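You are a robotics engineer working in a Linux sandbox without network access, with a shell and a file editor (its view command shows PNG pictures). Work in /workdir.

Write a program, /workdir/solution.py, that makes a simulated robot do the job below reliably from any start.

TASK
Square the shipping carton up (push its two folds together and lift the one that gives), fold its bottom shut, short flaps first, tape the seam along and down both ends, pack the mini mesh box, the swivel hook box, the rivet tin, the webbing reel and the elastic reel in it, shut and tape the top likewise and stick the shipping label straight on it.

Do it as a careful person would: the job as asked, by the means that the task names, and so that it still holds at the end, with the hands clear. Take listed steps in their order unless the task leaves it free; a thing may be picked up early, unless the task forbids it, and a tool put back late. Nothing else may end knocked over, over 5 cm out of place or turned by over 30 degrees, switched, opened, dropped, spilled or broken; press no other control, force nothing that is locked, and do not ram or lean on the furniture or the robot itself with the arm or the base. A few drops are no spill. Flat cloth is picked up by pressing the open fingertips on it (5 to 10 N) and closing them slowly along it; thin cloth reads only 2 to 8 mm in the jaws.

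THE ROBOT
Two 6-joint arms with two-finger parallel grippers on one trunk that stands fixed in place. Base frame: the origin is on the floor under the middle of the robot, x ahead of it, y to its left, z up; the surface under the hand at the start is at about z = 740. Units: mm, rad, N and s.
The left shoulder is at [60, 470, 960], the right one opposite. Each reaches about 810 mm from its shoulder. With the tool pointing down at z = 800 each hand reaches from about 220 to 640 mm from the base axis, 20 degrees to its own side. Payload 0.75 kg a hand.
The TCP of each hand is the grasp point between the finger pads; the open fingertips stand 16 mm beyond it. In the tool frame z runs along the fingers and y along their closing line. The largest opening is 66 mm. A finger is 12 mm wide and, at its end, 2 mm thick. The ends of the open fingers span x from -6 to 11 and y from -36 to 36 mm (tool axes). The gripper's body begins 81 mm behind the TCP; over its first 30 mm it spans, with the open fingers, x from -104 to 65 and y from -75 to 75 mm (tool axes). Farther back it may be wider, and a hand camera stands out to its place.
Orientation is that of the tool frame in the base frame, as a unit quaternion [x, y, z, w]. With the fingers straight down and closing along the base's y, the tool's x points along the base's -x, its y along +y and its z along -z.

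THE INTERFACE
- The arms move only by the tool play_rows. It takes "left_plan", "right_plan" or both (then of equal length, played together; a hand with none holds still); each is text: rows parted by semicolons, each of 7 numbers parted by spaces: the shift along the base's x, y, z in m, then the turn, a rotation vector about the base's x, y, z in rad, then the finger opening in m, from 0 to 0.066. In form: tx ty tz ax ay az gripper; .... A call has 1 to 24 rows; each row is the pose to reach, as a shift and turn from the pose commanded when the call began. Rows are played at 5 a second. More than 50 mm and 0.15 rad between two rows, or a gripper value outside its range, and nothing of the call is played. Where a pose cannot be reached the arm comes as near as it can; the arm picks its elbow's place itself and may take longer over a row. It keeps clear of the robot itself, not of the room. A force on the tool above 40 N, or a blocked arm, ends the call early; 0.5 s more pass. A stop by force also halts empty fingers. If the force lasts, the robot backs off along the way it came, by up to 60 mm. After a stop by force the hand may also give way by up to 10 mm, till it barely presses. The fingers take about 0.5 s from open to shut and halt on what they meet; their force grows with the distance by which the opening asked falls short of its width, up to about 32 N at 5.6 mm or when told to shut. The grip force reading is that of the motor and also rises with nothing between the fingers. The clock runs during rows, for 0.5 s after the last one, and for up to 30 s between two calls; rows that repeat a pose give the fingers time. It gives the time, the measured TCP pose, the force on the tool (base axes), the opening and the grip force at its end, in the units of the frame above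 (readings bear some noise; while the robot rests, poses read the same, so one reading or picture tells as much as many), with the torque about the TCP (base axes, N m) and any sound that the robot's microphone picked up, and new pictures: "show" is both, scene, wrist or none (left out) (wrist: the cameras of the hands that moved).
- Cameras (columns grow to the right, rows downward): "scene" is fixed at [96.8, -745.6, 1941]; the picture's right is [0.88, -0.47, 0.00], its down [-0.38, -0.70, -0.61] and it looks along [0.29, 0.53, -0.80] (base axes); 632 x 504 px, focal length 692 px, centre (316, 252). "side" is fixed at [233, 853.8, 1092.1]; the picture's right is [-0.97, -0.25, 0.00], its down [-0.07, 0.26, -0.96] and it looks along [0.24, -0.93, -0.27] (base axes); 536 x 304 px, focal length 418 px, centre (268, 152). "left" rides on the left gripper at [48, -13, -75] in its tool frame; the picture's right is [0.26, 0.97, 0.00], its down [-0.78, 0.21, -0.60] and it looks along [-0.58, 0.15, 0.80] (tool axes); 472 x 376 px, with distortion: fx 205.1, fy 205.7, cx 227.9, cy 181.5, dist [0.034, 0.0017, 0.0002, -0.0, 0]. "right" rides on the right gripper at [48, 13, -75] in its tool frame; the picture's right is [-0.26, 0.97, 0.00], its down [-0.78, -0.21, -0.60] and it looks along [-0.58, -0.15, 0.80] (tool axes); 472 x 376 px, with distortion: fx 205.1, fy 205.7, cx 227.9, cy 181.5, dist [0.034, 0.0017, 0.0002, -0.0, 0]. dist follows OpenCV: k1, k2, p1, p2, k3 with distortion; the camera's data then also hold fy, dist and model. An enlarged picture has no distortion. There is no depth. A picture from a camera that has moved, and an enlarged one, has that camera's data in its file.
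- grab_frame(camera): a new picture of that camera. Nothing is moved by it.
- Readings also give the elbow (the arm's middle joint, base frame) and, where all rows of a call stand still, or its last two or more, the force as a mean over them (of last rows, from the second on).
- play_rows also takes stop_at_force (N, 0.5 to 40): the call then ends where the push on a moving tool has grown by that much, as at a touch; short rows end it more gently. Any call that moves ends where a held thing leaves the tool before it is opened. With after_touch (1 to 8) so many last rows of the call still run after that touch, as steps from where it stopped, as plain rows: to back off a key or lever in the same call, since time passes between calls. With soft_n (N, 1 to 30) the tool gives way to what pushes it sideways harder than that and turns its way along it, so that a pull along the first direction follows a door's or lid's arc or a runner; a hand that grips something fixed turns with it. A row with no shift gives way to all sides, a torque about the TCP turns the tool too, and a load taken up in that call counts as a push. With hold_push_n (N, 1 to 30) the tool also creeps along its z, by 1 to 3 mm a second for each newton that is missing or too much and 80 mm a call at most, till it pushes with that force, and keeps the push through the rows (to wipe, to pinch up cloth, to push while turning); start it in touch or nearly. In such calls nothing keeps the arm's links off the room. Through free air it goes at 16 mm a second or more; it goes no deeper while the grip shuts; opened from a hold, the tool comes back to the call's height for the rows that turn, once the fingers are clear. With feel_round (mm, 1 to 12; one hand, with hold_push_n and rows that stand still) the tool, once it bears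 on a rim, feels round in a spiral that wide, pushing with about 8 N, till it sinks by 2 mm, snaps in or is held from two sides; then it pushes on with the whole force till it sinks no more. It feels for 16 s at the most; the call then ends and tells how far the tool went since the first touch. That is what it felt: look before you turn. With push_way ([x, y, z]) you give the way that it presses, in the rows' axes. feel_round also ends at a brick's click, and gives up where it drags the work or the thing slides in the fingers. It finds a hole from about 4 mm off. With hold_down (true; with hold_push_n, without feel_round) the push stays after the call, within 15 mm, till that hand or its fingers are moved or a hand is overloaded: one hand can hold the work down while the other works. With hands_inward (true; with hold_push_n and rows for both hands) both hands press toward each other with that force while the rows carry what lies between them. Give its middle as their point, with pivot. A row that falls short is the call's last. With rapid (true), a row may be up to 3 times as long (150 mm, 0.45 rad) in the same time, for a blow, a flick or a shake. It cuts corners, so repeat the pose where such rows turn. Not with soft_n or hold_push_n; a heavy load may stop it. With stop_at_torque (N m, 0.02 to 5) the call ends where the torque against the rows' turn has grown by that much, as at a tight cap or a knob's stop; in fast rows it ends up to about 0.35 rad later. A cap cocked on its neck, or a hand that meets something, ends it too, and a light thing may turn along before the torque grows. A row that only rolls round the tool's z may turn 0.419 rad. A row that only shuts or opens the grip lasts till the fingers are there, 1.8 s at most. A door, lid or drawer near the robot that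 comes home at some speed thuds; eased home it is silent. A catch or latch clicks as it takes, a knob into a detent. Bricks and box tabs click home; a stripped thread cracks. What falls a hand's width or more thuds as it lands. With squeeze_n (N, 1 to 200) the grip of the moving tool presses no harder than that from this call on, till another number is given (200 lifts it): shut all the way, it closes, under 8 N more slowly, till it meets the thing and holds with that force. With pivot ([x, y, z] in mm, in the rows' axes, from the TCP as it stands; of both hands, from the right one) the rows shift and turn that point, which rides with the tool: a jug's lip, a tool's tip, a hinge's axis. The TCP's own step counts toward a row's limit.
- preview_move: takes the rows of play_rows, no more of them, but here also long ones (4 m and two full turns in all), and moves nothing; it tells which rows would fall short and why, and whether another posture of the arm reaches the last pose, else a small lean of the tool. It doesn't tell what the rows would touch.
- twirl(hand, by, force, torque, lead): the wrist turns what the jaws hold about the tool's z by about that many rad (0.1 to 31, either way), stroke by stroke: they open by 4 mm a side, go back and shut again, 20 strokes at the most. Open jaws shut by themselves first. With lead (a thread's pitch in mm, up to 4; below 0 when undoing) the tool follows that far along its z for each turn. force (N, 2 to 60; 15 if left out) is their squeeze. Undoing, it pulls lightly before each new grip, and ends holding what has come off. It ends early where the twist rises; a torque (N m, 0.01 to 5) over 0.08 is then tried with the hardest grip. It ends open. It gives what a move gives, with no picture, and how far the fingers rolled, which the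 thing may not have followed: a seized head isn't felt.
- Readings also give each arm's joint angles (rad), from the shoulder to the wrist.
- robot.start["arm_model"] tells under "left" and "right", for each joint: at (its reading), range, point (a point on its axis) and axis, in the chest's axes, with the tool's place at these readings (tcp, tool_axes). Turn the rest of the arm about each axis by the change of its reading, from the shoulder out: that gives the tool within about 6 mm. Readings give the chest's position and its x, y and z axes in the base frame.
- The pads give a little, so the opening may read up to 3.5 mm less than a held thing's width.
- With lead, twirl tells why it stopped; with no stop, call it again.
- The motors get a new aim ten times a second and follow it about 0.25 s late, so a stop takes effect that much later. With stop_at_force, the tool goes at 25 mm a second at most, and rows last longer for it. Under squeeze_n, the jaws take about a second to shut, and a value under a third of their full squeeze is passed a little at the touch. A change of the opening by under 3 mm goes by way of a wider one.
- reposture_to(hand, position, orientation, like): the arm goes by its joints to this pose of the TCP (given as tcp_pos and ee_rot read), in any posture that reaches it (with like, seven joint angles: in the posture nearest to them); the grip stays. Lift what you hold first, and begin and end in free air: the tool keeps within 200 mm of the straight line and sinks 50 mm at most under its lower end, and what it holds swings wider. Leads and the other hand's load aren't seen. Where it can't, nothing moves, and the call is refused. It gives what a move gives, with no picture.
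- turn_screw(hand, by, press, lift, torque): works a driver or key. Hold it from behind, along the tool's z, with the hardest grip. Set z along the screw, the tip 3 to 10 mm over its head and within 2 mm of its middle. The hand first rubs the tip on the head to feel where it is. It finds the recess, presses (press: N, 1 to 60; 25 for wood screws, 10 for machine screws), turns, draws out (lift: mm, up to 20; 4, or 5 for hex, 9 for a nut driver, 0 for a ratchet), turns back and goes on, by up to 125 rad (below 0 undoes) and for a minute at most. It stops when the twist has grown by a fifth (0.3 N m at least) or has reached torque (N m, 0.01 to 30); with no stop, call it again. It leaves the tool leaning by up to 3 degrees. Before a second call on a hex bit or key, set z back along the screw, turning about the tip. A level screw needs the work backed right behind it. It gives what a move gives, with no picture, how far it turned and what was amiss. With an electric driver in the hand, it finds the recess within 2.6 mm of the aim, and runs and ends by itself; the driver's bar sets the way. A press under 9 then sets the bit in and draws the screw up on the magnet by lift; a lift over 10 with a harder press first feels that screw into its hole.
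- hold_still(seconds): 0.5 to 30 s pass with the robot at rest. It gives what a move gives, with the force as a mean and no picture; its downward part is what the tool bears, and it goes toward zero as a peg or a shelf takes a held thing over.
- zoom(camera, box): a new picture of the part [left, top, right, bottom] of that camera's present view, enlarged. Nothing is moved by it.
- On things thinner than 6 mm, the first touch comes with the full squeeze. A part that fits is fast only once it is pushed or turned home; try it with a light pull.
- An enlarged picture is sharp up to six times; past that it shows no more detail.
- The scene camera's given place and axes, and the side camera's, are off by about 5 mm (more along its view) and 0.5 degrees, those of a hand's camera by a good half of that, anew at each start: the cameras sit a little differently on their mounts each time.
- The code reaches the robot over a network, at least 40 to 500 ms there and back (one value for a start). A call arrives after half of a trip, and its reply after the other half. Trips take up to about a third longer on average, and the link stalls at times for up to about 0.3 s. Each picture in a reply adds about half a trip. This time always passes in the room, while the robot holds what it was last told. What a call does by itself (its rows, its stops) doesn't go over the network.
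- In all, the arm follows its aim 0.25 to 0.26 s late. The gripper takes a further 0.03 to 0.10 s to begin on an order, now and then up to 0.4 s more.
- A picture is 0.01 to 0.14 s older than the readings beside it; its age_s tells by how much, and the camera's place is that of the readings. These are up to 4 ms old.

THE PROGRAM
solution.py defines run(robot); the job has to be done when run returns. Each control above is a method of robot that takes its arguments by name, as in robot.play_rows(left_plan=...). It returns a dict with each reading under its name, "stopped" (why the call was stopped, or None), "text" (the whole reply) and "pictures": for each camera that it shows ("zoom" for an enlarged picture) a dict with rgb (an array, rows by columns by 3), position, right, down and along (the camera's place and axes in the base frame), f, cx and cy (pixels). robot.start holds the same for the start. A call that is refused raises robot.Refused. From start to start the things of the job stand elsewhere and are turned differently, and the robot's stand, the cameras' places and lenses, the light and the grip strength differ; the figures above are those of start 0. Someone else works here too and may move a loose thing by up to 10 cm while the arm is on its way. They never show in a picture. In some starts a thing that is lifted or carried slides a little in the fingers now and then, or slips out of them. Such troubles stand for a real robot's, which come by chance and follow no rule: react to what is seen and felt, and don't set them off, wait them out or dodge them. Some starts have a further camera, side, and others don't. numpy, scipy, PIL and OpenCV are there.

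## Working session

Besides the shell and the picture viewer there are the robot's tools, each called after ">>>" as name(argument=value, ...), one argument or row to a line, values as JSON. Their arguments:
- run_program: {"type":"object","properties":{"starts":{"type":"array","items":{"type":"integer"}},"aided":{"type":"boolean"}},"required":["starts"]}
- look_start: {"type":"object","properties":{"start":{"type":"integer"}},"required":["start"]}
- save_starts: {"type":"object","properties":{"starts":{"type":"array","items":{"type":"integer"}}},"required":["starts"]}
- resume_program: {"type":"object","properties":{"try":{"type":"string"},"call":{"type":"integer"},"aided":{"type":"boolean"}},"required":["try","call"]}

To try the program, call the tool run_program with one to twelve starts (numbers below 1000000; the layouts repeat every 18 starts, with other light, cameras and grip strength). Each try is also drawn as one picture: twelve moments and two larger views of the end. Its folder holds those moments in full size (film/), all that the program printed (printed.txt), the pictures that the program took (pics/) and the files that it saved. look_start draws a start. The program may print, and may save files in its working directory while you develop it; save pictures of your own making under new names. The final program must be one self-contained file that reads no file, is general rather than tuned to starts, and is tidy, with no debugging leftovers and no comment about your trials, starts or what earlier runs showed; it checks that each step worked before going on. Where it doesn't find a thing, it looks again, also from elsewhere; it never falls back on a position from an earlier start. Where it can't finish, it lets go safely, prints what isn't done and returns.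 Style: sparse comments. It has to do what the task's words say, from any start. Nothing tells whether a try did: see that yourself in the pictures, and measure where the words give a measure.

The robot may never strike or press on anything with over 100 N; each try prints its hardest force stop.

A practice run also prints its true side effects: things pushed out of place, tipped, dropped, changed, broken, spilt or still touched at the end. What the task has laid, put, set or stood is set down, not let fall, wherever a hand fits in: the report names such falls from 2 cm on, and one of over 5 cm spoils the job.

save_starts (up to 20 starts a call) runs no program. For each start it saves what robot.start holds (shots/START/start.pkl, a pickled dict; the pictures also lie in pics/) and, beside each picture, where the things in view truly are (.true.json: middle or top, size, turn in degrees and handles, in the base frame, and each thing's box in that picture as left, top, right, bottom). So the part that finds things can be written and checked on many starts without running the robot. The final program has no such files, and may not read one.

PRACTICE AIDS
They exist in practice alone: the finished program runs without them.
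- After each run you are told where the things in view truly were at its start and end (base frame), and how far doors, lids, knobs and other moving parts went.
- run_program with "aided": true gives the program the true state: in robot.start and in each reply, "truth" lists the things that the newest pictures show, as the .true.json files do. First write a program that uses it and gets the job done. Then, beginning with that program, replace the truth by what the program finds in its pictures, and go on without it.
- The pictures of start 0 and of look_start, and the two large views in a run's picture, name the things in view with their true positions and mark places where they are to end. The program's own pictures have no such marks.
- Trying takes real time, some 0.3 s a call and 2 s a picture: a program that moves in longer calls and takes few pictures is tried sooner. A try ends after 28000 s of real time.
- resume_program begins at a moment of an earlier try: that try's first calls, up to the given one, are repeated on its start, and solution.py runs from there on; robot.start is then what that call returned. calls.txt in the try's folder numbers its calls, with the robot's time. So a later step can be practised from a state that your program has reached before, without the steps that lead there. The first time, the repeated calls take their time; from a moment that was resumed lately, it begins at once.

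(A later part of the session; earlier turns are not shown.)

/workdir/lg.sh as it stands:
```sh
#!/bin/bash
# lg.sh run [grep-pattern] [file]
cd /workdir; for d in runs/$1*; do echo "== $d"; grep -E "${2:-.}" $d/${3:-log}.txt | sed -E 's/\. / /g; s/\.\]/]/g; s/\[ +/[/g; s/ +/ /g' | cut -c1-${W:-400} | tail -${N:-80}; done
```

```bash
cd /workdir; cat src/e_find.py src/g_tape.py
```

```text
# ---------------------------------------------------------------- finding things

LOOSE = [30, 30, 0, 0, 0, 10]
LOOKS = [(0, 70, 400, 0), (-55, 55, 350, 30), (55, 55, 350, -30), (0, 50, 450, 0)]


class Finder(Eyes):
    """Chooses where to look from, and keeps the things found as obstacles."""

    def look(self, h, target, *how):
        T = self.viewpoint(h, target, *how)
        self.swing(h, T)
        self.go(h, T, 66, hold=1)
        return self.view(h)

    def park(self, h):
        self.swing(h, pose([350, 340 * SIDE[h], 1010], frame(-Z, Y)))

    def middle(self, name):
        return self.shape(name).edges.mean((0, 1))

    def mind(self, name):
        T = self.place(name)
        P = apply(inv(T), self.shape(name).edges.reshape(-1, 3))
        low, high = np.r_[P.min(0)[:2], TABLE - T[2, 3]], P.max(0)
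        self.obstacles[name] = T @ pose((low + high) / 2), (high - low) / 2 + (23 if name == 'label' else 3)

    def find(self, name, views, span=130, turn=45, spread=LOOSE, least=.5, bias=lambda places: 0, sweeps=()):
        """Takes the thing's place anew from these views, within span (mm) and turn (degrees) of the last."""
        T, extra = self.place(name), self.belief[name][6:]
        spread = [*spread, *[8] * len(extra)]
        self.expect(name, T, spread, extra)
        v = self.search(name, views, span, turn, bias) if span else self.belief[name]
        for index, values in SWEEPS.get(name, sweeps):
            v = self.scan(name, views, v, index, values)
        self.expect(name, self.place(name, v), spread, v[6:])
        if self.attempt([name], views, least):
            if span:
                self.mind(name)
            return True
        self.expect(name, T, spread, extra)
        return False

    def seek(self, name, h, looks=LOOKS, **options):
        """Finds the thing, looking from one place after another."""
        for how in looks:
            if self.find(name, [self.look(h, self.middle(name), *how)], **options):
                return
        raise Failed('the %s is not to be seen' % name)

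    def discover(self, name, h, guess, span, turn, closeups):
        """Finds a thing for the first time, and trusts it once other views agree."""
        for how in [(-10 * SIDE[h], 70, 440, 0), *LOOKS[1:]]:
            self.expect(name, guess, LOOSE)
            if self.find(name, [self.look(h, guess[:3, 3], *how)], span, turn):
                agreed = [self.locate(name, [self.look(hand, self.middle(name), *near)], 40, 8) for hand, near in closeups]
                if 2 * sum(map(bool, agreed)) >= len(agreed):
                    return self.mind(name)
        raise Failed('the %s is not to be seen' % name)

    def approach(self, name, paths, **options):
        """Brings the open hands to the first poses of paths(the thing's pose), and makes sure that it is still there."""
        narrow = {}
        for _ in range(4):
            before, ways = self.place(name), paths(self.place(name))
            for h, way in ways.items():
                self.swing(h, way[0], way[1:])
            self.move(**{h: way[0] for h, way in ways.items()}, **{'g' + h[0]: 66 for h in ways}, hold=1)
            found = self.find(name, [self.view(h) for h in ways], **{**options, **narrow})
            if (found or narrow) and close(before, self.place(name), 15, .15):
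                return paths(self.place(name))
            if not found or name not in KIT:
                self.seek(name, next(iter(ways)), **options)
            narrow = dict(span=12, turn=5) if close(before, self.place(name), 15, .15) else {}
        raise Failed('the %s does not stay in its place' % name)

    def feel(self, poses, depth=6):
        """Lowers the hands onto what lies at these poses; gives how much higher it is."""
        self.move(**{h: up(T, 12) for h, T in poses.items()}, step=15)
        self.settle(**{h: up(T, 12) for h, T in poses.items()})
        self.move(**{h: up(T, -depth) for h, T in poses.items()}, step=6, press=poses)
        return {h: (self.tcp(h) - T)[2, 3] for h, T in poses.items()}

    # ------------------------------------------------------------ taping

    def seal(self):
        for _ in range(3):
            K = self.shut_long()
            self.fetch_gun(K)
            self.stroke()
            self.move(left=[up(self.tcp('left'), 20), shift(beside(K, 75), 70 * K[:3, 1])], fl=0)
            self.return_gun(K)
            near, top, far = self.see_tape()
            if near.all() and far.all() and top.mean() > .9:
                return
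        if min(near.mean(), top.mean(), far.mean()) < .3:
            raise Failed('the tape does not hold')
        print('The tape has gaps.')

    def tones(self, view, P):
        """The picture's brightness, red and yellow at these points of the carton's frame; NaN where they are hidden."""
        uv = view.project(self.eye(view), apply(self.place('carton'), P))
        return np.where(view.look_up(view.masked(1)[None], uv)[:, None], sample(view.tones, uv), np.nan)

    def contrast(self, view, P):
        """How much the seam's lane differs at these points from the card on both sides."""
        lane, *sides = (np.median([self.tones(view, P + v * Y) for v in across], axis=0)
                        for across in ((-13, -8, 8, 13), (-44, -39, -34), (34, 39, 44)))
        return np.nan_to_num(np.fmin(*(norm((lane - side) * [.2, 1, 1], axis=1) for side in sides)))

    def see_tape(self):
        """Where the tape shows down the near end, along the top and down the far end."""
        K = self.see_carton()[0]
        views = [self.view(h) for h in SIDE]
        views += [self.look(h, apply(K, [u, 0, -15]), *how) for h, u, how in (('left', -122, (-40, 45, 250)), ('right', 122, (110, 25, 230)))]
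        top = np.max([self.contrast(view, np.array([[u, 0, 6] for u in range(-110, 111, 20)])) for view in views], axis=0)
        near, far = (self.contrast(view, np.array([[u, 0, z] for z in (-10, -29, -48)])) for view, u in zip(views[2:], (-123, 123)))
        return near > .1, top > .08, far > .1

    def fetch_gun(self, K):
        """Brings the gun to the far end, seated in the hand so that the whole stroke is within reach."""
        for spare in (0, 0, 4, 8, 16, 30):
            if self.keeping_gun(self.take_gun, K):
                if (self.gun_seen or spare) and self.near_reach(48) < 592 + spare and grip_angle(self.gun) > 26 - spare:
                    return
                self.keeping_gun(self.lay_gun, K)
        raise Failed('the tape gun does not sit in the hand')

    def return_gun(self, K):
        middle = pose([-140, 50, 0])
        for _ in range(3):
            if 'right' in self.holding or self.keeping_gun(self.take_gun, K):
                self.keeping_gun(self.lay_gun, K)
            if close(self.place('gun') @ middle, self.home['gun'] @ middle, 32, .35):
                return
        raise Failed('the tape gun is not back in its place')

    def keeping_gun(self, act, K):
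        """Whether act ends without the gun slipping out; if it does, it is found again."""
        try:
            act(K)
            return True
        except Slipped:
            self.move(right=up(self.goal['right'], 50), gr=66, squeeze_n=200)
            self.seek('gun', 'right', span=200, turn=180)
            return False

    def take_gun(self, K):
        """Takes the lying gun by its handle, lets it swivel in a light grip, and stands it up on its roller."""
        def path(G, side):
            return ([shift(up(G @ handle(0), 120), 90 * G[:3, 0])] + [tipped(G, a, 0) @ handle(.9 * a) for a in range(0, 41, 10)]
                    + [T @ handle(36) for T in airway(G, K, side)])

        def worth(way):
            return min(comfort('right', way), .08) + .04 * (trace('right', self.q('right'), way)[1] > 0)

        def paths(G):
            self.gun_way = max(itertools.product(slewed(G), (1, -1)), key=lambda way: worth(path(*way)))
            return dict(right=path(*self.gun_way))

        for _ in range(3):
            before = self.place('gun')
            way = self.approach('gun', paths)['right']
            if 'gun' not in self.home or not close(before, self.place('gun'), 25, .2):
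                self.home['gun'] = self.place('gun')
            self.move(right=up(way[1], 45), gr=60)
            self.settle(right=up(way[1], 45))
            self.move(right=way[1], step=15)
            self.settle(right=way[1])
            self.move(gr=0, hold=6, squeeze_n=7, press=SIDE)
            if 14 < self.width('right') < 30:
                break
            self.move(gr=60, hold=3, squeeze_n=200)
            self.move(right=up(way[1], 100))
        else:
            raise Failed('the tape gun cannot be gripped')
        del self.obstacles['gun']
        self.watch('right', 'tape gun')
        self.gun = handle(37, -203)
        self.carry('right', 2.5, (0, 0, 10))
        self.move(right=way[2:6], step=15, turn=.08)
        self.move(gr=0, hold=3, squeeze_n=200)
        self.move(right=way[6], step=15, turn=.08)
        self.move(right=way[7], step=15, turn=.08)
        self.hold_gun(self.gun)
        self.move(right=way[8], step=20, turn=.1)
        self.move(right=way[9:], step=20, turn=.1)
        self.gun_seen = any(self.roll(stop, step=20, hold=1) and self.see_gun() for stop in ((205, 28, 0), (185, 15, 0), (230, 20, 5)))

    def hold_gun(self, H):
        self.gun = H
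        self.carry('right', 3.7, apply(inv(H), [-115, 48, 0]), inv(H)[:3, 3])

    def see_gun(self):
        """Takes the gun's seat in the hand anew, as the left camera shows it beside the seam."""
        view = self.view('left')
        self.expect('held gun', self.tcp('right') @ inv(self.gun) @ HANDLE, [0] * 6)
        if not self.find('held gun', [view], 0, spread=[8, 2, 4, 3, 5, 2], least=.6):
            return False
        self.attempt(['carton', 'held gun'], [view], .4)
        self.hold_gun(HANDLE @ inv(self.place('held gun')) @ self.tcp('right'))
        return True

    def roll(self, *stops, push=0, step=8, **options):
        """Takes the roller through these stops (along the seam, height, slant), bearing down with push (N)."""
        K = self.place('carton')
        return self.go('right', [gun_at(K, *stop) @ self.gun for stop in stops], force=-push * Z, step=step, turn=.06, **options)

    def roller(self):
        return apply(inv(self.place('carton')) @ self.tcp('right'), inv(self.gun)[:3, 3])

    def near_reach(self, slant):
        return stretch('right', gun_at(self.place('carton'), -140, -8, slant) @ self.gun)

    def draw(self, u, slant):
        """Rolls on along the top, whose height tells where the roller is."""
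        T = self.tcp('right')
        self.hold_gun(inv(up(T @ inv(self.gun), 15.5 - self.roller()[2])) @ T)
        self.roll((u, 15.5, slant), push=8, step=6)

    def rub(self, end, *stops):
        """Takes the roller along an end wall through these stops (height, slant, how far the hand turns on to press)."""
        K, grip = self.place('carton'), pose(self.gun[:3, 3])
        path = [gun_at(K, 136 * end, z, slant) @ grip @ pose(R=Rz(-end * rad(pry))) @ inv(grip) @ self.gun for z, slant, pry in stops]
        self.go('right', path, force=-5 * end * K[:3, 0], step=4, turn=.03, hold=2)

    def bear(self, end, z, slant):
        """Presses the roller on an end wall till the gun pries the jaws; gives the turn that it takes, or 0 if it slips over."""
        loose = self.width('right')
        for pry in range(4, 15, 2):
            self.rub(end, (z, slant, pry))
            if self.width('right') > loose + 1.2:
                break
            if abs(self.roller()[0]) < 110:
                return 0
        return pry

    def tape_spans(self):
        """Whether tape stands between the far edge of the carton and the raised roller."""
        return np.mean(self.tones(self.view('left'), lattice([124, -10, 12], [125, 10, 20], 5))[:, 1] > .35) > .4

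    def stroke(self):
        """Rolls the tape up the far end, along the seam and down the near end, and cuts it there."""
        for _ in range(4):
            self.roll((170, -40, -8), step=20)
            self.roll((150, -52, -8), (143, -52, -8))
            self.rub(1, (-4, -8, self.bear(1, -52, -8) + 2))
            self.roll((141, 25, -8))
            self.roll((139, 46, -8), hold=1)
            if self.tape_spans():
                break
            self.roll((175, 35, -8), step=20)
        else:
            raise Failed('the tape does not take on the end wall')
        self.roll((106, 34, 0), (106, 24, 0), hold=1)
        self.see_gun()
        self.roll((106, 24, 0))
        self.roll((106, 16, 0), push=8, hold=1)
        self.draw(80, 0)
        self.draw(50, 0)
        self.see_gun()
        K = self.place('carton')
        self.move(left=up(self.tcp('left'), 25), fl=0, step=15)
        self.move(left=[shift(up(self.tcp('left'), 10), 55 * K[:3, 1]), beside(K, 35)])
        self.move(left=beside(K, 8), step=10)
        self.move(fl=-10 * Z, hold=6, hold_push_n=8, push_way=[0, 0, -1], hold_down=True)
        for stop in ((0, 5), (-55, 15), (-90, 25), (-120, 35)):
            self.draw(*stop)
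        slant = 51 if self.near_reach(51) < 580 else 48
        for z in (-10, -18):
            self.roll((-147, 12, 42))
            self.roll((-144, z, slant))
            pry = self.bear(-1, z, slant)
            if pry:
                break
        self.rub(-1, (-50, slant, pry + 2))
        self.rub(-1, (-50, 38, 3), (-46, 26, 3), (-36, 26, 3))
        self.roll((-160, -36, 26), (-175, -10, 18), (-165, 45, 8), step=15)

    def lay_gun(self, K):
        (taken, side), H, u = self.gun_way, self.gun, self.roller()[0]
        angle = grip_angle(H)

        def path(G):
            way = [gun_at(K, *stop, 8) for stop in ((max(u, -140), 55), (max(u, 60), 55), (230, 40))]
            return way + [up(T, 15) for T in airway(G, K, side)[-2::-1]] + [tipped(G, angle, 0, 12)]

        G = max(slewed(self.home['gun']) + [taken],
                key=lambda G: min(trace('right', self.q('right'), [drawn_in('right', T @ H) for T in path(G)])[1], .06))
        way = path(G)
        self.move(right=[T @ H for T in way], step=30)
        self.settle(right=way[-1] @ H)
        self.expect('gun', G, LOOSE)
        self.carry('right', 2.5, (0, 0, 10))
        self.move(right=tipped(G, angle, 0, -2) @ H, step=6, press=SIDE)
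        self.move(gr=0, hold=3, squeeze_n=7, press=SIDE)
        self.move(right=[tipped(G, a, 0) @ pose(H[:3, 3], handle(a)[:3, :3]) for a in np.linspace(angle, 0, 5)], step=12, turn=.08,
                  press=SIDE)
        self.carry('right')
        self.move(gr=60, hold=3, squeeze_n=200)
        self.move(right=up(self.goal['right'], 90))
        self.mind('gun')
        self.seek('gun', 'right')
```

```bash
cd /workdir; cat src/h_pack.py src/z_run.py; cat dj.py
```

```text
    # ------------------------------------------------------------ packing

    def pack(self):
        T = self.place('kit')
        del self.obstacles['kit']
        self.expect('tray', T, LOOSE)
        self.mind('tray')
        for name, p in KIT.items():
            self.expect(name, T @ pose([*p, 4]), LOOSE)
            self.mind(name)
        self.park('right')
        for name in PACKING:
            self.transfer(name)
            self.stow(name)
        self.see_carton(near=-40, far=-40, left=0, right=0)

    def transfer(self, name):
        """Takes the thing into the carton; where it slips out on the way, picks it up again."""
        for _ in range(4):
            try:
                self.pick(name)
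                return self.put(name)
            except Slipped:
                T = self.tcp('left')
                inside = clearance([T[:3, 3]], (self.place('carton'), [120, 85, 300])) < 0
                self.expect(name, flat(*T[:2, 3], heading(T), PACKING[name][6] if inside else 743), LOOSE)
                self.move(left=up(T, max(940 - T[2, 3], 0)), gl=66, squeeze_n=200)
                if inside:
                    return self.see_packed(name, 90, 90)
                self.seek(name, 'left', turn=90 * ('box' in name), spread=loose_item(name))
        raise Failed('the %s keeps slipping out of the hand' % name)

    def pick(self, name):
        width, height, depth, tilt = PACKING[name][:4]
        others = [box for n, box in self.obstacles.items() if n in KIT and n != name]
        fingers = np.vstack([(FINGER + 33 * Y) * [1, s, 1] for s in (1, -1)])

        def paths(T):
            p = apply(T, [0, 0, height - depth])
            home = np.arctan2(*(shoulder('left') - p)[1::-1])
            turns = heading(T) + np.linspace(0, 2 * np.pi, 2 if 'box' in name else 16, endpoint=False)
            G = max([within_reach(p, turn, tilt) for turn in turns if np.cos(turn - home) > -.01],
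                    key=lambda G: min([8] + [clearance(apply(G, fingers), box) for box in others]) + G[:2, 0] @ unit(shoulder('left') - p)[:2])
            return dict(left=[within_reach(p + 110 * Z, heading(G), tilt), G, within_reach(p + 190 * Z, heading(G), tilt)])

        def bias(places, expected=self.place(name)[:2, 3]):
            taken = sum(norm(places - T[:2, 3], axis=1) < 35 for T, half in others)
            return .1 * (norm(places - expected, axis=1) < 15) - taken

        for _ in range(4):
            _, G, high = self.approach(name, paths, turn=90 * ('box' in name), bias=bias, spread=loose_item(name))['left']
            self.move(left=back(G, 45))
            self.settle(left=back(G, 45))
            self.move(left=G, step=15)
            self.settle(left=G)
            self.move(gl=0, hold=4, squeeze_n=20, press=SIDE)
            if abs(self.width('left') - width + 1) < 4:
                del self.obstacles[name]
                self.watch('left', name)
                self.picked = G
                self.carry('left', shape=apply(inv(G), self.shape(name).edges[:, 0] - height * Z))
                self.move(left=[back(G, 50), high])
                return
            self.move(gl=66, hold=3)
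            self.move(left=back(G, 70))
        raise Failed('the %s cannot be gripped' % name)

    def reaching_in(self, u, v, z, tilt):
        K = self.place('carton')
        return within_reach(apply(K, [u, v, z - K[2, 3]]), heading(K) + np.pi / 2, tilt)

    def expect_packed(self, name, u, v):
        K = self.place('carton')
        self.expect(name, K @ flat(u, v, np.pi / 2, PACKING[name][6] - K[2, 3]), LOOSE)

    def put(self, name):
        width, height, depth, tilt, u, v, floor = PACKING[name]
        low = floor + height - depth
        way = [self.reaching_in(x, v, z, tilt) for x, z in ((-5, 970), (-5, 935), (u / 2, 860), (u, low + 14))]
        self.swing('left', way[0], way[1:])
        self.move(left=way[1:], step=18)
        self.settle(left=way[-1])
        self.set_down(min(66, width + 12))
        self.move(left=back(self.goal['left'], depth + 14), step=12)
        self.expect_packed(name, u, v)

    def set_down(self, opening):
        self.move(fl=-2 * Z, hold=7, hold_push_n=2, push_way=[0, 0, -1])
        self.move(gl=opening, fl=0, hold=3, squeeze_n=200)
        self.carry('left')

    def stow(self, name):
        """Pushes the low things on to the carton's ends, and sees that the thing lies in its place."""
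        width, height, depth, tilt, end, _, floor = PACKING[name]
        for _ in range(3):
            u, v = apply(inv(self.place('carton')), self.place(name)[:3, 3])[:2]
            side, v = np.sign(end), np.clip(v, -31, 31)
            if end:
                behind = np.clip(u - side * (width / 2 + 16), -36, 36)
                if self.tcp('left')[2, 3] > 900:
                    self.move(left=self.reaching_in(0, v, 860, tilt), gl=0)
                self.move(left=self.reaching_in(behind, v, floor + height + 14, tilt), gl=0, hold=2)
                self.move(left=[self.reaching_in(x, v, floor + 10, tilt) for x in (behind, 20 * side)], step=10)
                self.move(gl=66, hold=3)
                self.move(left=self.reaching_in(10 * side, v, floor + 50, tilt), step=15)
                self.expect_packed(name, 83 * side, v)
            if self.tcp('left')[2, 3] < 900:
                self.move(left=[self.reaching_in(x, v, z, tilt) for x, z in ((0, 860), (-5, 960))])
            self.see_packed(name, 25, 20)
            if not end or side * apply(inv(self.place('carton')), self.place(name)[:3, 3])[0] > 62:
                return
        raise Failed('the %s does not go to its place in the carton' % name)

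    def see_packed(self, name, span, turn):
        for v, tilt, wider in ((15, 3, 0), (31, 0, 15), (-10, 8, 50), (15, 3, 70)):
            self.move(left=self.reaching_in(-5, v, 960, tilt), gl=66, hold=1)
            if self.find(name, [self.view('left')], span + wider, turn * ('box' in name), loose_item(name)):
                del self.obstacles[name]
                return
        raise Failed('the %s is not to be seen in the carton' % name)

    def return_tray(self):
        if apart(self.place('tray'), self.home['tray'])[0] < 15:
            return
        rim = oblong(220, 270, 6).mean(1)
        goal = next(T for T in (shift(self.home['tray'], y * Y) for y in range(0, 200, 5))
                    if clearance(apply(T, rim), self.obstacles['carton']) > 4)
        for _ in range(3):
            self.slide('tray', goal)
            if close(self.place('tray'), goal, 15, .2):
                return
        raise Failed('the tray is not back in its place')

    # ------------------------------------------------------------ labelling

    def label(self):
        K = self.place('carton')
        S, hang = K @ pose([-10, -42, 4], Rz(np.pi)), pose(R=Ry(rad(49)))

        def laying(angle, grasp, z=0):
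            return S @ pose([57 - 106 * np.cos(rad(angle)), 0, 106 * np.sin(rad(angle)) + z]) @ grasp

        def way(grasp):
            return [laying(49, grasp, 40), laying(49, grasp), laying(4, grasp)]

        def pressing(x, z):
            return S @ touch([x, 0, z], Z, lean(30, 180), -Y)

        for _ in range(3):
            grasp = self.take_label(way)
            self.carry('right', shape=apply(inv(grasp) @ hang, lattice([0, -38, 0], [100, 38, 0])))
            self.swing('right', way(grasp)[0], way(grasp)[1:])
            seat = self.see_label(self.tcp('right') @ inv(grasp) @ hang)
            if seat is not None:
                break
            self.carry('right')
        else:
            raise Failed('the label cannot be taken')
        grasp = hang @ inv(seat) @ inv(hang) @ grasp
        self.settle(right=laying(49, grasp, 15))
        self.move(right=[laying(angle, grasp) for angle in (49, 35, 20, 10, 4)], step=8)
        self.swing('left', pressing(20, 70), [pressing(20, 0)])
        self.move(left=pressing(20, 10), gl=44)
        self.move(fl=-6 * Z, hold=8, hold_push_n=5, push_way=[0, 0, -1], hold_down=True)
        self.move(right=laying(4, grasp, 4), gr=10, hold=3)
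        free = shift(laying(4, grasp, 6), -30 * S[:3, 0])
        self.move(right=free, step=6)
        self.carry('right')
        self.move(right=[shift(free, 45 * Z - 60 * K[:3, 1]), shift(free, [-95, -200, 95])])
        for x in (-45, -15, 48):
            self.move(left=up(self.tcp('left'), 18), fl=0)
            self.move(left=[pressing(x, 22), pressing(x, 7)])
            self.move(fl=-6 * Z, hold=6, hold_push_n=5, push_way=[0, 0, -1])
        self.move(left=up(self.tcp('left'), 90), fl=0)
        self.obstacles['feeder'] = self.obstacles['label']
        self.expect('label', S, LOOSE)
        self.seek('label', 'right', span=40)
        if not close(S, self.place('label'), 30, rad(8)):
            raise Failed('the label is not straight')

    def take_label(self, later):
        """Pinches the label's free end; gives how the hand holds it."""
        def path(skew):
            L = self.place('label')
            T = L @ pose([-41, 0, -3]) @ pinch(skew)
            return [up(back(T, 60), 80), back(T, 40), T] + [shift(T, x * L[:3, 0] + z * Z) for x, z in ((-5, 20), (10, 55), (20, 130))]

        def worth(skew):
            room = min(clearance(apply(T, PALM), self.obstacles['gun']) for T in path(skew))
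            return min(comfort('right', path(skew)), comfort('right', later(pinch(skew))), .2) + min(room - 6, 0) / 50 - abs(skew) / 1000

        self.seek('label', 'right', [(10, 50, 260, 0), *LOOKS])
        skew = max(range(-45, 46, 5), key=worth)
        way = path(skew)
        self.swing('right', way[0], way[1:])
        self.move(right=way[1], gr=30)
        self.settle(right=way[1])
        self.move(right=way[2], step=10)
        self.settle(right=way[2])
        self.move(gr=0, hold=5, press=SIDE)
        self.move(right=way[3:], step=8)
        return pinch(skew)

    def see_label(self, L):
        """How the label in the hand is shifted and turned from the pose L; None where the hand is empty."""
        for how in ((-50, 50, 260, 0), (-80, 45, 280, 0)):
            view = self.look('left', apply(L, 43 * X), *how)
            self.expect('held label', L, [0] * 6)
            if self.find('held label', [view], 0, spread=[5, 5, 3, 3, 3, 5], least=.55):
                D = inv(L) @ self.place('held label')
                return flat(*D[:2, 3], heading(D), 0)

    # ------------------------------------------------------------ ending

    def leave(self, h):
        """Sets down what the hand holds and takes it out of the way."""
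        self.rest()
        name = self.holding.get(h, [None])[0]
        if name == 'tape gun':
            self.lay_gun(self.place('carton'))
        elif name in KIT:
            self.move(left=up(self.goal[h], max(970 - self.goal[h][2, 3], 0)))
            self.swing(h, up(self.picked, 110), [self.picked])
            self.move(left=up(self.picked, 12), step=18)
            self.set_down(66)
        self.go(h, grip=66, hold=2, squeeze_n=200)
        self.go(h, up(back(self.goal[h], 30), 50 * (self.goal[h][2, 3] < 1000)), step=20)
        self.park(h)


def run(robot):
    job = Job(robot)
    steps = job.steps()
    try:
        while steps:
            steps[0][1]()
            del steps[0]
        print('The carton is packed, taped and labelled.')
    except Exception as trouble:
        print('Stopped: %s. Not done: %s.' % (trouble, ', '.join(what for what, _ in steps)))
    for h in SIDE:
            job.leave(h)
"""dev harness round Job: logs against truth, saves views, marks each step"""
import sys,time,copy
from dev import *
def trace(*a): print(*a,file=open('trace.txt','a'))
def caller():
    f=[x for x in traceback.extract_stack() if x.filename.endswith('lib.py') and x.name not in('go','move','clasp','settle','feel','swing','look','play','view','run','roll','rub')]
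    return '%s:%d'%(f[-1].name,f[-1].lineno) if f else '?'
def true_of(s,name):
    T=s.T
    try:
        if name in('kit','tray'):
            if 'picking tray' in T: t=T['picking tray'];return flat(*t['centre'][:2],rad(t['yaw'])),[]
            t=T['mini mesh box'];return flat(*t['centre'][:2],rad(t['yaw']))@pose([0,-90,0]),[]
        if name=='gun': g=T['blue tape gun'];return pose([*g['centre'][:2],769],Rz(rad(g['yaw'])))@pose([141.5,-50.5,0]),[]
        if name=='held gun': return gun_truth(T['blue tape gun'],(s.tcp('right')@inv(handle(38)))[:3,:3])@HANDLE,[]
        if name=='held label': return None,[]
        if name=='label': t=T[name];return pose(t['centre'],Rz(rad(t['yaw']+90))),[]
        if name in KIT: t=T[name];return flat(*t['centre'][:2],rad(t['yaw']),t['centre'][2]-PACKING[name][1]/2),[]
        c=T['carton'];C=flat(*c['centre'][:2],rad(c['yaw']))
        if name=='flat carton': return C,[]
        a=s.wall
        if name=='tube': return C,[rad(a)]
        if name=='carton':
            yaw=wrap(rad(c['yaw']+35),np.pi)-rad(35);upright=c['centre'][2]<830;sh=rad(90-a)*(-1 if upright else 1)
            K=flat(*c['centre'][:2],yaw,841 if upright else 924)@pose([85*np.sin(sh),2+85*np.cos(sh),0])
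            fl=[T.get(n+(' top flap' if upright else ' bottom flap'),{}).get('now',np.nan) for n in (('right','front','left','back') if upright else ('left','front','right','back'))]
            return K,[sh,*rad(fl),np.pi/2*upright]
    except KeyError: pass
    return None,[]
class DevJob(Mixin,Job):
    CHEAT=();SNAP=();GUNTRUTH=False
    def __init__(s,robot):
        s.wall=0;s.at=0;s.kept=[];s.cpu=time.process_time();s.t0=time.time();s.robot=robot;s.last=robot.start;robot.start['clock']>1 or super().__init__(robot);s.devinit();s.t0=time.time();s.cpu=time.process_time();s.kept=[]
    def up(s,r):
        super().up(r)
        for n,t in s.now.items():
            if n in('left wall','right wall'): s.wall=t['now']
            if n=='back wall': s.wall=180-t['now']
    def view(s,camera,picture=None):
        if picture is None:
            r=s.robot.grab_frame(camera=camera);s.up(r);picture=r['pictures'][camera]
        v=super().view(camera,picture);v.picture=picture;v.last={k:x for k,x in s.last.items() if k not in('pictures','truth')}
        return v
    def keep(s,name,views,**k):
        s.kept.append(dict(name=name,views=[(v.camera,v.picture,v.last) for v in views],belief=copy.deepcopy(s.belief),base=dict(s.base),mount=s.mount,true=true_of(s,name),T=dict(s.T),at=caller(),**k))
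    def report(s,name,ok,views,what='find'):
        T,e=true_of(s,name);P=s.place(name);v=s.belief[name][6:];o='%s %s %s %s '%(caller(),what,name,'+'.join(v.camera for v in views))+('%.2f'%s.share if ok else 'FAIL %.2f'%s.share);bad=not ok
        if T is not None:
            d=P[:3,3]-T[:3,3];a=deg(wrap(heading(P)-heading(T),np.pi if 'box' in name or name=='tray' else 2*np.pi))*(not name.endswith(('tin','reel')))
            o+=' at%s err%s %.1f'%(T[:2,3].round(),d.round(1),a);bad|=norm(d)>(7 if s.at else 18) or abs(a)>4
            if name=='held gun':
                K=true_of(s,'carton')[0];G=T@inv(HANDLE);Gb=P@inv(HANDLE);H=HANDLE@inv(P)@s.tcp('right');o=o[:o.index(' at[')]+' roller%s err%s rot%s H%s a%.0f'%(apply(inv(K),G[:3,3]).round(),((Gb-G)[:3,3]@K[:3,:3]).round(),deg(rotvec(inv(G)@Gb)).round(),H[:3,3].round(),deg(np.arctan2(H[0,2],-H[2,2])));bad=not ok or norm((Gb-G)[:3,3])>7
            if len(v): o+=' v%s true%s'%(deg(v).round(),deg(np.array(e)).round());bad|=np.nanmax(np.abs(deg(v-e)))>12
            if bad and name in s.CHEAT:
                s.expect(name,T,[0]*(6+len(v)),np.where(np.isnan(e),v,e));name=='held gun' or s.mind(name);o+=' CHEAT';ok=True
        log(('!! ' if bad else '   ')+o);return ok
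    def fit(s,*a,**k):
        r=super().fit(*a,**k);s.share=np.median(list(r.values()));return r
    def find(s,name,views,*a,**k):
        s.keep(name,views,args=a,kw={n:x for n,x in k.items() if n!='bias'});return s.report(name,super().find(name,views,*a,**k),views)
    def locate(s,name,views,*a,**k):
        s.keep(name,views,args=a,kw=k,locate=1);r=super().locate(name,views,*a,**k);s.report(name,r,views,'locate');return r
    def rub(s,end,*a):
        super().rub(end,*a);s.rolled(a+((136*end,*a[-1]),),{})
    def roll(s,*a,**k):
        r=super().roll(*a,**k);s.rolled(a,k);return r
    def rolled(s,a,k):
        if not s.GUNTRUTH: return
        vs=[s.view(c) for c in ('right',)];s.keep('roll',vs,H=s.gun,stop=a[-1],push=k.get('push'))
        T=true_of(s,'held gun')[0];H=HANDLE@inv(T)@s.tcp('right');K=true_of(s,'carton')[0];G=inv(K)@T@inv(HANDLE)
        log('   roll',a[-1],'true',G[:3,3].round(),'bel',s.roller().round(),'slant %.0f'%deg(np.arctan2(G[0,0],-G[2,0])),'H',H[:3,3].round(),'a%.0f g%.1f'%(deg(np.arctan2(H[0,2],-H[2,2])),s.width('right')))
    def wallpic(s,camera,end,text=''):
        K=true_of(s,'carton')[0];v=s.view(camera);zz,yy=np.mgrid[40:-90:-.8,50:-50:-.8];P=apply(K,np.stack([end*np.where(zz>5,122-zz+5,122),yy,np.minimum(zz,5)],-1))
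        u=v.project(s.eye(v),P).reshape(-1,2);c=u.mean(0);w=45
        z=View(camera,s.robot.zoom(camera=camera,box=[int(c[0]-w),int(c[1]-w*.8),int(c[0]+w),int(c[1]+w*.8)])['pictures']['zoom'])
        im=sample(z.rgb,z.project(s.eye(z),P)).copy()
        for t in range(0,-81,-20): im[int((40-t)/.8),:10]=255
        cv2.putText(im,text,(2,158),0,.4,(255,255,0));cv2.imwrite('wall_%06.1f_%s.png'%(s.last['clock'],camera),im[...,::-1])
    def see_tape(s):
        s.cs=[];r=super().see_tape();s.keep('tape',[c[0] for c in s.cs[:4]]);f=lambda a:''.join('%d'%min(9,x*30) for x in a)
        log('   tape near',f(s.cs[4][1]),'far',f(s.cs[5][1]),'top',*[f(c[1]) for c in s.cs[:4]],[bool(x.all()) for x in r]);return r
    def contrast(s,view,P):
        r=super().contrast(view,P);s.cs.append((view,r));return r
    def see_label(s,L):
        r=super().see_label(L);log('   seat',None if r is None else (r[:2,3].round(),round(deg(heading(r)),1)));return r
    def check_grips(s):
        try: super().check_grips()
        except Slipped as e: log('!! SLIP',s.last['clock'],caller(),e,s.last['stopped']);raise
    def tape_spans(s):
        r=super().tape_spans();v=s.view('left');s.keep('span',[v]);log('   span',r,np.nanmedian(s.tones(v,lattice([124,-10,12],[125,10,20],5))[:,1]).round(2));return r
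    def move(s,*a,**k):
        ok=super().move(*a,**k);c=caller();o='%.1f %s '%(s.last['clock'],c)
        if any(x.name in('swing','look') for x in traceback.extract_stack()): return ok
        want={h:(k[h][-1] if isinstance(k.get(h),list) else k.get(h)) for h in SIDE}
        for h in SIDE:
            if want[h] is not None or k.get('g'+h[0]) is not None or k.get('f'+h[0]) is not None:
                T=s.tcp(h);W=s.goal[h] if want[h] is None else want[h];o+='%s p%s e%s r%.0f F%s g%.0f | '%(h[0],apply(T,TIP).round(),(T-W)[:3,3].round(),deg(apart(T,W)[1]),np.round(s.last[h+'_wrist_force']),s.width(h))
        for h,(n,w) in s.holding.items():
            if c.startswith(('take_gun','lay_gun')) and h=='right':
                s.up(s.robot.grab_frame(camera=h));T=true_of(s,'held gun')[0];H=HANDLE@inv(T)@s.tcp(h);o+='H%s a%.0f low%.0f '%(H[:3,3].round(),grip_angle(H),s.T['blue tape gun']['foot_top_z'][0])
            elif n in KIT:
                s.up(s.robot.grab_frame(camera=h));t=s.T[n];o+='in%s t%.0f '%(apply(inv(s.tcp(h)),t['centre']).round(),t.get('tilt',0))
        if c.split(':')[0] in s.SNAP:
            s.up(s.robot.grab_frame(camera='scene'));o+=s.state()
        trace(o.replace('.]',']').replace('. ',' '));return ok
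    def play(s,rows,grips,**k):
        c0=dict(s.cmd);ok=super().play(rows,grips,**k)
        with open('plays.pkl','ab') as f: pickle.dump(dict(at=caller(),ok=ok,k=k,hands=list(grips),c0=c0,cmd=dict(s.cmd),last={a:b for a,b in s.last.items() if a not in('pictures','truth')}),f)
        return ok
    def state(s):
        o=''
        for n,t in sorted(s.now.items()):
            if 'flap' in n:
                if abs(t['now'])>1.5 and abs(t['now']-90)>.6: o+=''.join(w[0] for w in n.split()).upper()+'=%.0f '%t['now']
            elif n=='carton': o+='C%s y%.0f t%.0f W=%.0f '%(np.array(t['centre']).astype(int),t['yaw'],t['tilt'],s.wall)
            elif 'tape' in n and 'gun' not in n: o+='<%s> '%n
        return o
    def mark(s,tag):
        pickle.dump(s.kept,open('views_%s.pkl'%tag,'wb'));s.kept=[]
        s.wait(.5);s.qq={h:s.q(h) for h in SIDE}
        pickle.dump({k:v for k,v in s.__dict__.items() if k not in('robot','last')},open(f'mark_{tag}.pkl','wb'))
        log('MARK',tag,'t',s.last['clock'],'real %.0f cpu %.0f'%(time.time()-s.t0,time.process_time()-s.cpu),s.state())
def runner(upto=99,cls=DevJob,**options):
    def run(robot):
        for k,v in options.items(): setattr(cls,k,v)
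        s=cls(robot);steps=s.steps()
        try:
            while s.at<min(upto,len(steps)):
                steps[s.at][1]();s.at+=1;s.mark(s.at)
        except Exception:
            log(' / '.join(l.strip().replace('File "/workdir/','') for l in traceback.format_exc().split('\n')[3:] if 'File' in l or l[:1]!=' ')[-700:]);pickle.dump(s.kept,open('views_x.pkl','wb'))
        for h in SIDE if upto==99 else ():
            try: s.leave(h)
            except Exception as e: log('Fail leave',h,repr(e))
    return run
```

```bash
cd /workdir; cat runs/097_start111/log.txt | cut -c1-220 | tail -32; N=60 W=220 ./lg.sh 097_start111 "square|open_up|stand|carry_carton" trace
```

```text
   discover:1001 locate flat carton right 0.96 at[484.  -4.] err[0.8 1.4 0. ] 0.6
   survey:1149 locate flat carton scene 0.97 at[484.  -4.] err[1.9 1.7 0. ] 0.6
   survey:1149 locate flat carton side 0.90 at[484.  -4.] err[1.1 1.4 0. ] 0.6
MARK 1 t 89.7 real 104 cpu 6 C[484  -4 742] y-120 t0 W=2 
   approach:1014 find kit left 0.94 at[640. 322.] err[1.7 3.1 0. ] 0.1
   seek:992 find kit left 0.97 at[486. 382.] err[1.1 2.9 0. ] 0.1
   approach:1014 find flat carton left+right 0.95 at[484.  -4.] err[1.8 0.9 0. ] 0.5
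   drag_carton:1219 find flat carton left+right 0.94 at[398.  72.] err[ 2.4 -0.9  0. ] 0.5
   approach:1014 find flat carton left+right 0.94 at[398.  72.] err[ 2.1 -1.2  0. ] 0.5
   drag_carton:1219 find flat carton left+right 0.96 at[394.  73.] err[ 2.1 -0.4  0. ] 0.1
MARK 2 t 163.9 real 207 cpu 11 C[394  73 742] y-90 t0 W=2 
   approach:1014 find flat carton left+right 0.94 at[394.  73.] err[ 1.7 -3.2  0. ] 0.2
OFF 186.6 [3, 7] False
   seek:992 find tube right 0.92 at[391. -15.] err[0.6 2.2 0. ] -0.7 v[94.] true[93.]
MARK 3 t 230.9 real 291 cpu 13 C[391 -15 742] y-90 t0 W=93 
!! see_carton:1337 find carton left+right FAIL 0.71 at[342. -47.] err[20.3 26.7  0. ] 15.0 v[0. 0. 0. 0. 0. 0.] true[-13.   0.   0.  -0.   0.   0.]
!! seek_carton:1347 find carton left+right FAIL 0.61 at[342. -47.] err[20.3 26.7  0. ] 15.0 v[0. 0. 0. 0. 0. 0.] true[-13.   0.   0.  -0.   0.   0.]
!! seek_carton:1347 find carton left+right FAIL 0.41 at[342. -47.] err[20.3 26.7  0. ] 15.0 v[25.  0.  0.  0.  0.  0.] true[-13.   0.   0.  -0.   0.   0.]
!! seek_carton:1347 find carton left+right FAIL 0.65 at[342. -47.] err[20.3 26.7  0. ] 15.0 v[-25.   0.   0.   0.   0.   0.] true[-13.   0.   0.  -0.   0.   0.]
!! seek_carton:1347 find carton left+right FAIL 0.56 at[342. -47.] err[20.3 26.7  0. ] 15.0 v[12.  0.  0.  0.  0.  0.] true[-13.   0.   0.  -0.   0.   0.]
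   seek_carton:1347 find carton left+right 0.90 at[342. -47.] err[0.3 4.  0. ] 0.2 v[-13.  -0.   1.  -2.  -1.   0.] true[-13.   0.   0.  -0.   0.   0.]
MARK 4 t 295.5 real 370 cpu 20 C[ 295 -120  876] y-45 t90 W=103 
   see_carton:1337 find carton left+right 0.96 at[384. -37.] err[2.  3.1 0. ] 0.1 v[-12.  -1.  -0.  -2.  -1.   0.] true[-12.   0.   0.  -0.   0.   0.]
!! see_carton:1337 find carton left+right FAIL 0.62 at[395. -40.] err[-32.9  20.3   0. ] -9.0 v[ 0. -1. -0. -2. -1.  0.] true[-11.   0.   0.  -0.   0.   0.]
!! seek_carton:1347 find carton left+right FAIL 0.61 at[395. -40.] err[-32.9  20.3   0. ] -9.0 v[ 0. -1. -0. -2. -1.  0.] true[-11.   0.   0.  -0.   0.   0.]
!! seek_carton:1347 find carton left+right FAIL 0.46 at[395. -40.] err[-32.9  20.3   0. ] -9.0 v[25. -1. -0. -2. -1.  0.] true[-11.   0.   0.  -0.   0.   0.]
   seek_carton:1347 find carton left+right 0.95 at[395. -40.] err[1.1 3.5 0. ] 0.3 v[-12.   0.   0.  -2.  -1.  -0.] true[-11.   0.   0.  -0.   0.   0.]
!! see_carton:1337 find carton left+right FAIL 0.63 at[392. -42.] err[-29.7  21.7   0. ] -7.0 v[ 0.  0.  0. -2. -1. -0.] true[-12.   0.   0.  -0.   0.   0.]
!! seek_carton:1347 find carton left+right FAIL 0.63 at[392. -42.] err[-29.7  21.7   0. ] -7.0 v[ 0.  0.  0. -2. -1. -0.] true[-12.   0.   0.  -0.   0.   0.]
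!! seek_carton:1347 find carton left+right FAIL 0.45 at[392. -42.] err[-29.7  21.7   0. ] -7.0 v[25.  0.  0. -2. -1. -0.] true[-12.   0.   0.  -0.   0.   0.]
   seek_carton:1347 find carton left+right 0.98 at[392. -42.] err[1.7 3.9 0. ] -0.3 v[-12.   0.  -1.  -3.  -1.   0.] true[-12.   0.   0.  -0.   0.   0.]
lib.py", line 1358, in fold_short / lib.py", line 1383, in crack_short / lib.py", line 473, in swing / lib.Failed: the right hand cannot reach [ 546.  -98. 1005.] / 
== runs/097_start111
172.6 open_up:1239 l p[393 203 792] e[-3 -2 1] r0 F[1 -1 3] g0 | r p[396 -234 792] e[-0 1 0] r0 F[1 0 2] g0 | 
174.1 open_up:1240 l p[395 208 753] e[0 3 -0] r0 F[0 -1 2] g0 | r p[397 -235 755] e[-0 -0 1] r0 F[1 1 4] g0 | 
175.1 open_up:1240 l p[393 206 752] e[-2 1 -2] r0 F[-4 3 3] g0 | 
176.2 open_up:1240 l p[395 204 753] e[-0 -1 -1] r0 F[-4 2 0] g0 | 
177.9 open_up:1240 l p[395 203 743] e[-0 -2 7] r0 F[-15 12 26] g0 | r p[397 -236 741] e[-0 -1 5] r1 F[-12 -9 23] g0 | 
179.2 open_up:1256 l p[394 203 743] e[-1 -2 0] r0 F[-2 1 6] g0 | r p[397 -236 746] e[-0 -1 -1] r0 F[1 0 -4] g0 | 
180.3 open_up:1257 r p[396 -235 747] e[-1 -0 -1] r0 F[0 1 -4] g0 | 
181.3 open_up:1257 r p[396 -235 747] e[-1 0 0] r0 F[-2 -2 -2] g0 | 
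182.4 open_up:1257 r p[397 -234 748] e[0 0 1] r0 F[-1 -1 1] g0 | 
184.5 open_up:1258 r p[399 -214 747] e[2 -5 0] r0 F[-4 -5 2] g0 | 
186.6 open_up:1259 l p[395 204 743] e[0 -0 0] r0 F[-2 17 -0] g0 | r p[397 -212 747] e[1 2 -0] r0 F[5 -14 -5] g0 | 
188.7 open_up:1260 l p[395 204 743] e[-1 -1 1] r0 F[-2 10 -2] g0 | r p[398 -209 783] e[1 2 1] r0 F[0 -10 -5] g0 | 
191.2 open_up:1261 l p[394 202 744] e[-1 -2 1] r0 F[0 10 9] g0 | r p[400 -163 862] e[3 1 2] r1 F[1 -8 0] g0 | 
195.1 open_up:1268 l p[382 79 744] e[2 -1 1] r1 F[-2 13 17] g0 | r p[379 -284 866] e[-0 5 6] r1 F[5 -5 4] g0 | 
198.3 open_up:1269 l p[382 75 746] e[2 -4 1] r1 F[2 6 10] g0 | r p[379 -165 912] e[-1 10 3] r1 F[-2 -4 7] g0 | 
200.0 open_up:1274 l p[381 77 746] e[1 -1 -1] r0 F[3 -3 -5] g0 | r p[380 -156 912] e[-0 7 3] r1 F[-2 -4 16] g0 | 
202.2 open_up:1275 l p[381 249 891] e[1 -1 -1] r1 F[-0 0 -4] g0 | 
206.1 open_up:1276 r p[394 -33 852] e[14 -5 17] r2 F[-9 -15 26] g0 | 
220.8 open_up:1279 r p[382 -188 948] e[2 1 -1] r0 F[6 4 -1] g0 | 
222.1 open_up:1281 r p[380 -249 989] e[0 0 1] r0 F[5 3 0] g0 | 
244.8 stand:1310 l p[391 139 848] e[-1 -0 0] r0 F[-3 2 4] g66 | r p[391 -152 855] e[1 -1 4] r1 F[0 -0 2] g0 | 
245.9 stand:1311 r p[388 -152 850] e[-2 -0 -1] r0 F[-4 -2 2] g0 | 
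246.9 stand:1311 r p[390 -151 850] e[-0 0 -1] r1 F[0 -2 -2] g0 | 
248.2 stand:1312 l p[394 121 846] e[1 -0 -2] r0 F[-4 2 2] g66 | r p[390 -134 846] e[-0 0 -2] r0 F[-4 -2 2] g0 | 
250.6 stand:1313 l p[398 118 847] e[5 0 -1] r1 F[0 8 -6] g66 | r p[397 -131 848] e[6 -1 0] r1 F[-0 -8 -1] g0 | 
263.4 stand:1314 l p[267 61 889] e[2 0 -2] r3 F[-5 8 2] g66 | r p[468 -57 880] e[-13 8 -11] r3 F[-3 -5 1] g0 | 
265.7 stand:1315 l p[251 62 883] e[0 -6 3] r1 F[0 -6 -3] g66 | r p[499 -72 883] e[3 0 3] r1 F[-9 -5 1] g0 | 
267.2 stand:1316 l p[211 90 956] e[1 -2 1] r0 F[0 -6 -2] g66 | r p[516 -114 957] e[3 1 2] r1 F[1 2 -4] g0 | 
312.5 carry_carton:1479 l p[405 51 870] e[-2 2 1] r0 F[0 -2 3] g66 | r p[278 -135 869] e[1 -1 -0] r0 F[-2 -3 2] g0 | C[295 -120 876] y-45 t90 W=103 
314.1 carry_carton:1480 l p[406 50 868] e[-0 0 -1] r0 F[-6 4 2] g66 | C[295 -120 876] y-45 t90 W=103 
316.1 carry_carton:1481 l p[395 36 869] e[0 -1 0] r0 F[5 -3 -4] g66 | r p[290 -122 867] e[1 0 -2] r0 F[-3 -4 1] g0 | C[295 -120 876] y-45 t90 W=103 
319.1 carry_carton:1482 l p[374 17 871] e[-18 -18 2] r1 F[4 0 -1] g66 | r p[301 -105 875] e[9 15 6] r1 F[-4 -4 2] g0 | C[341 -147 876] y-46 t90 W=132 
321.6 carry_carton:1483 l p[401 44 879] e[-7 -16 -0] r1 F[7 -4 -4] g66 | r p[323 -90 871] e[7 10 -8] r1 F[-5 -4 2] g0 | C[386 -127 876] y-31 t90 W=123 
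323.7 carry_carton:1484 l p[399 48 876] e[-9 -13 0] r0 F[7 -4 -4] g66 | r p[320 -90 877] e[5 10 1] r0 F[4 3 -3] g0 | C[382 -126 876] y-30 t90 W=120 
326.4 carry_carton:1485 l p[438 95 874] e[17 13 -2] r3 F[5 -4 -3] g66 | r p[300 -124 875] e[-3 -3 -1] r0 F[3 2 -5] g0 | C[367 -122 876] y-23 t90 W=102 
328.4 carry_carton:1486 l p[431 98 974] e[-0 -2 -3] r1 F[1 -1 -4] g66 | r p[295 -140 975] e[2 -1 -1] r0 F[0 1 -4] g0 | C[367 -122 876] y-23 t90 W=102 
359.5 carry_carton:1479 l p[411 76 868] e[-2 0 -1] r1 F[0 1 2] g66 | r p[358 -143 867] e[-1 0 -2] r0 F[-4 -2 1] g0 | C[367 -122 876] y-23 t90 W=102 
361.1 carry_carton:1480 l p[415 75 869] e[2 -0 -0] r0 F[1 -0 2] g66 | r p[359 -142 870] e[1 1 1] r0 F[-0 1 -4] g0 | C[367 -122 876] y-23 t90 W=102 
362.9 carry_carton:1481 l p[408 61 868] e[1 1 -1] r0 F[-6 5 2] g66 | r p[366 -129 869] e[1 -2 -0] r0 F[-5 -2 0] g0 | C[367 -122 876] y-23 t90 W=102 
365.9 carry_carton:1482 l p[397 39 873] e[-8 -18 4] r1 F[-4 6 1] g66 | r p[366 -108 872] e[-0 16 2] r1 F[-4 -6 0] g0 | C[414 -127 876] y-23 t90 W=128 
368.1 carry_carton:1483 l p[398 47 872] e[-10 -14 -7] r1 F[-5 5 0] g66 | r p[325 -93 880] e[10 8 1] r1 F[3 4 -3] g0 | C[398 -128 876] y-27 t90 W=123 
370.3 carry_carton:1484 l p[400 49 876] e[-8 -11 -0] r1 F[5 -3 -3] g66 | r p[322 -91 879] e[7 9 3] r1 F[3 2 -0] g0 | C[395 -128 876] y-27 t90 W=121 
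372.9 carry_carton:1485 l p[437 94 875] e[16 12 -1] r2 F[6 -4 -2] g66 | r p[300 -126 870] e[-2 -3 -6] r1 F[4 4 -3] g0 | C[380 -126 876] y-21 t90 W=101 
374.8 carry_carton:1486 l p[434 97 976] e[3 -2 0] r1 F[-0 -0 -4] g66 | r p[292 -140 976] e[-1 0 -0] r0 F[0 1 -3] g0 | C[380 -126 876] y-21 t90 W=101 
408.2 carry_carton:1479 l p[417 74 869] e[-2 0 -0] r0 F[2 -1 2] g66 | r p[373 -146 867] e[-0 1 -2] r0 F[-5 -3 0] g0 | C[380 -126 876] y-21 t90 W=101 
409.9 carry_carton:1480 r p[374 -148 869] e[0 -0 0] r0 F[6 3 -2] g0 | C[380 -126 876] y-21 t90 W=101 
411.5 carry_carton:1480 l p[418 75 867] e[-0 1 -2] r0 F[-6 4 1] g66 | C[380 -126 876] y-21 t90 W=101 
413.1 carry_carton:1480 l p[421 75 867] e[3 2 -2] r0 F[2 -2 -3] g66 | C[380 -126 876] y-21 t90 W=101 
414.9 carry_carton:1481 l p[411 57 869] e[-2 -1 -0] r0 F[-5 4 2] g66 | r p[378 -132 868] e[-1 -0 -1] r0 F[-5 -3 0] g0 | C[380 -126 876] y-21 t90 W=101 
418.0 carry_carton:1482 l p[404 38 870] e[-7 -16 1] r1 F[-4 6 1] g66 | r p[380 -113 871] e[-0 16 2] r1 F[-4 -6 1] g0 | C[429 -129 876] y-21 t90 W=127 
420.1 carry_carton:1483 l p[400 46 879] e[-9 -14 -0] r1 F[-5 5 1] g66 | r p[324 -93 881] e[8 8 2] r1 F[4 3 -2] g0 | C[393 -130 876] y-29 t90 W=121 
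422.6 carry_carton:1484 l p[401 48 879] e[-7 -12 2] r1 F[7 -4 -1] g66 | r p[322 -93 880] e[7 7 4] r1 F[0 0 -1] g0 | C[389 -131 876] y-29 t90 W=118 
425.0 carry_carton:1485 l p[439 96 872] e[17 14 -4] r3 F[8 -4 -2] g66 | r p[299 -126 869] e[-3 -3 -7] r2 F[5 4 -2] g0 | C[375 -127 876] y-23 t90 W=102 
427.1 carry_carton:1486 l p[431 97 976] e[-0 -2 -0] r0 F[1 -1 -4] g66 | r p[292 -139 977] e[-1 1 1] r1 F[1 2 -4] g0 | C[375 -127 876] y-23 t90 W=102 
```

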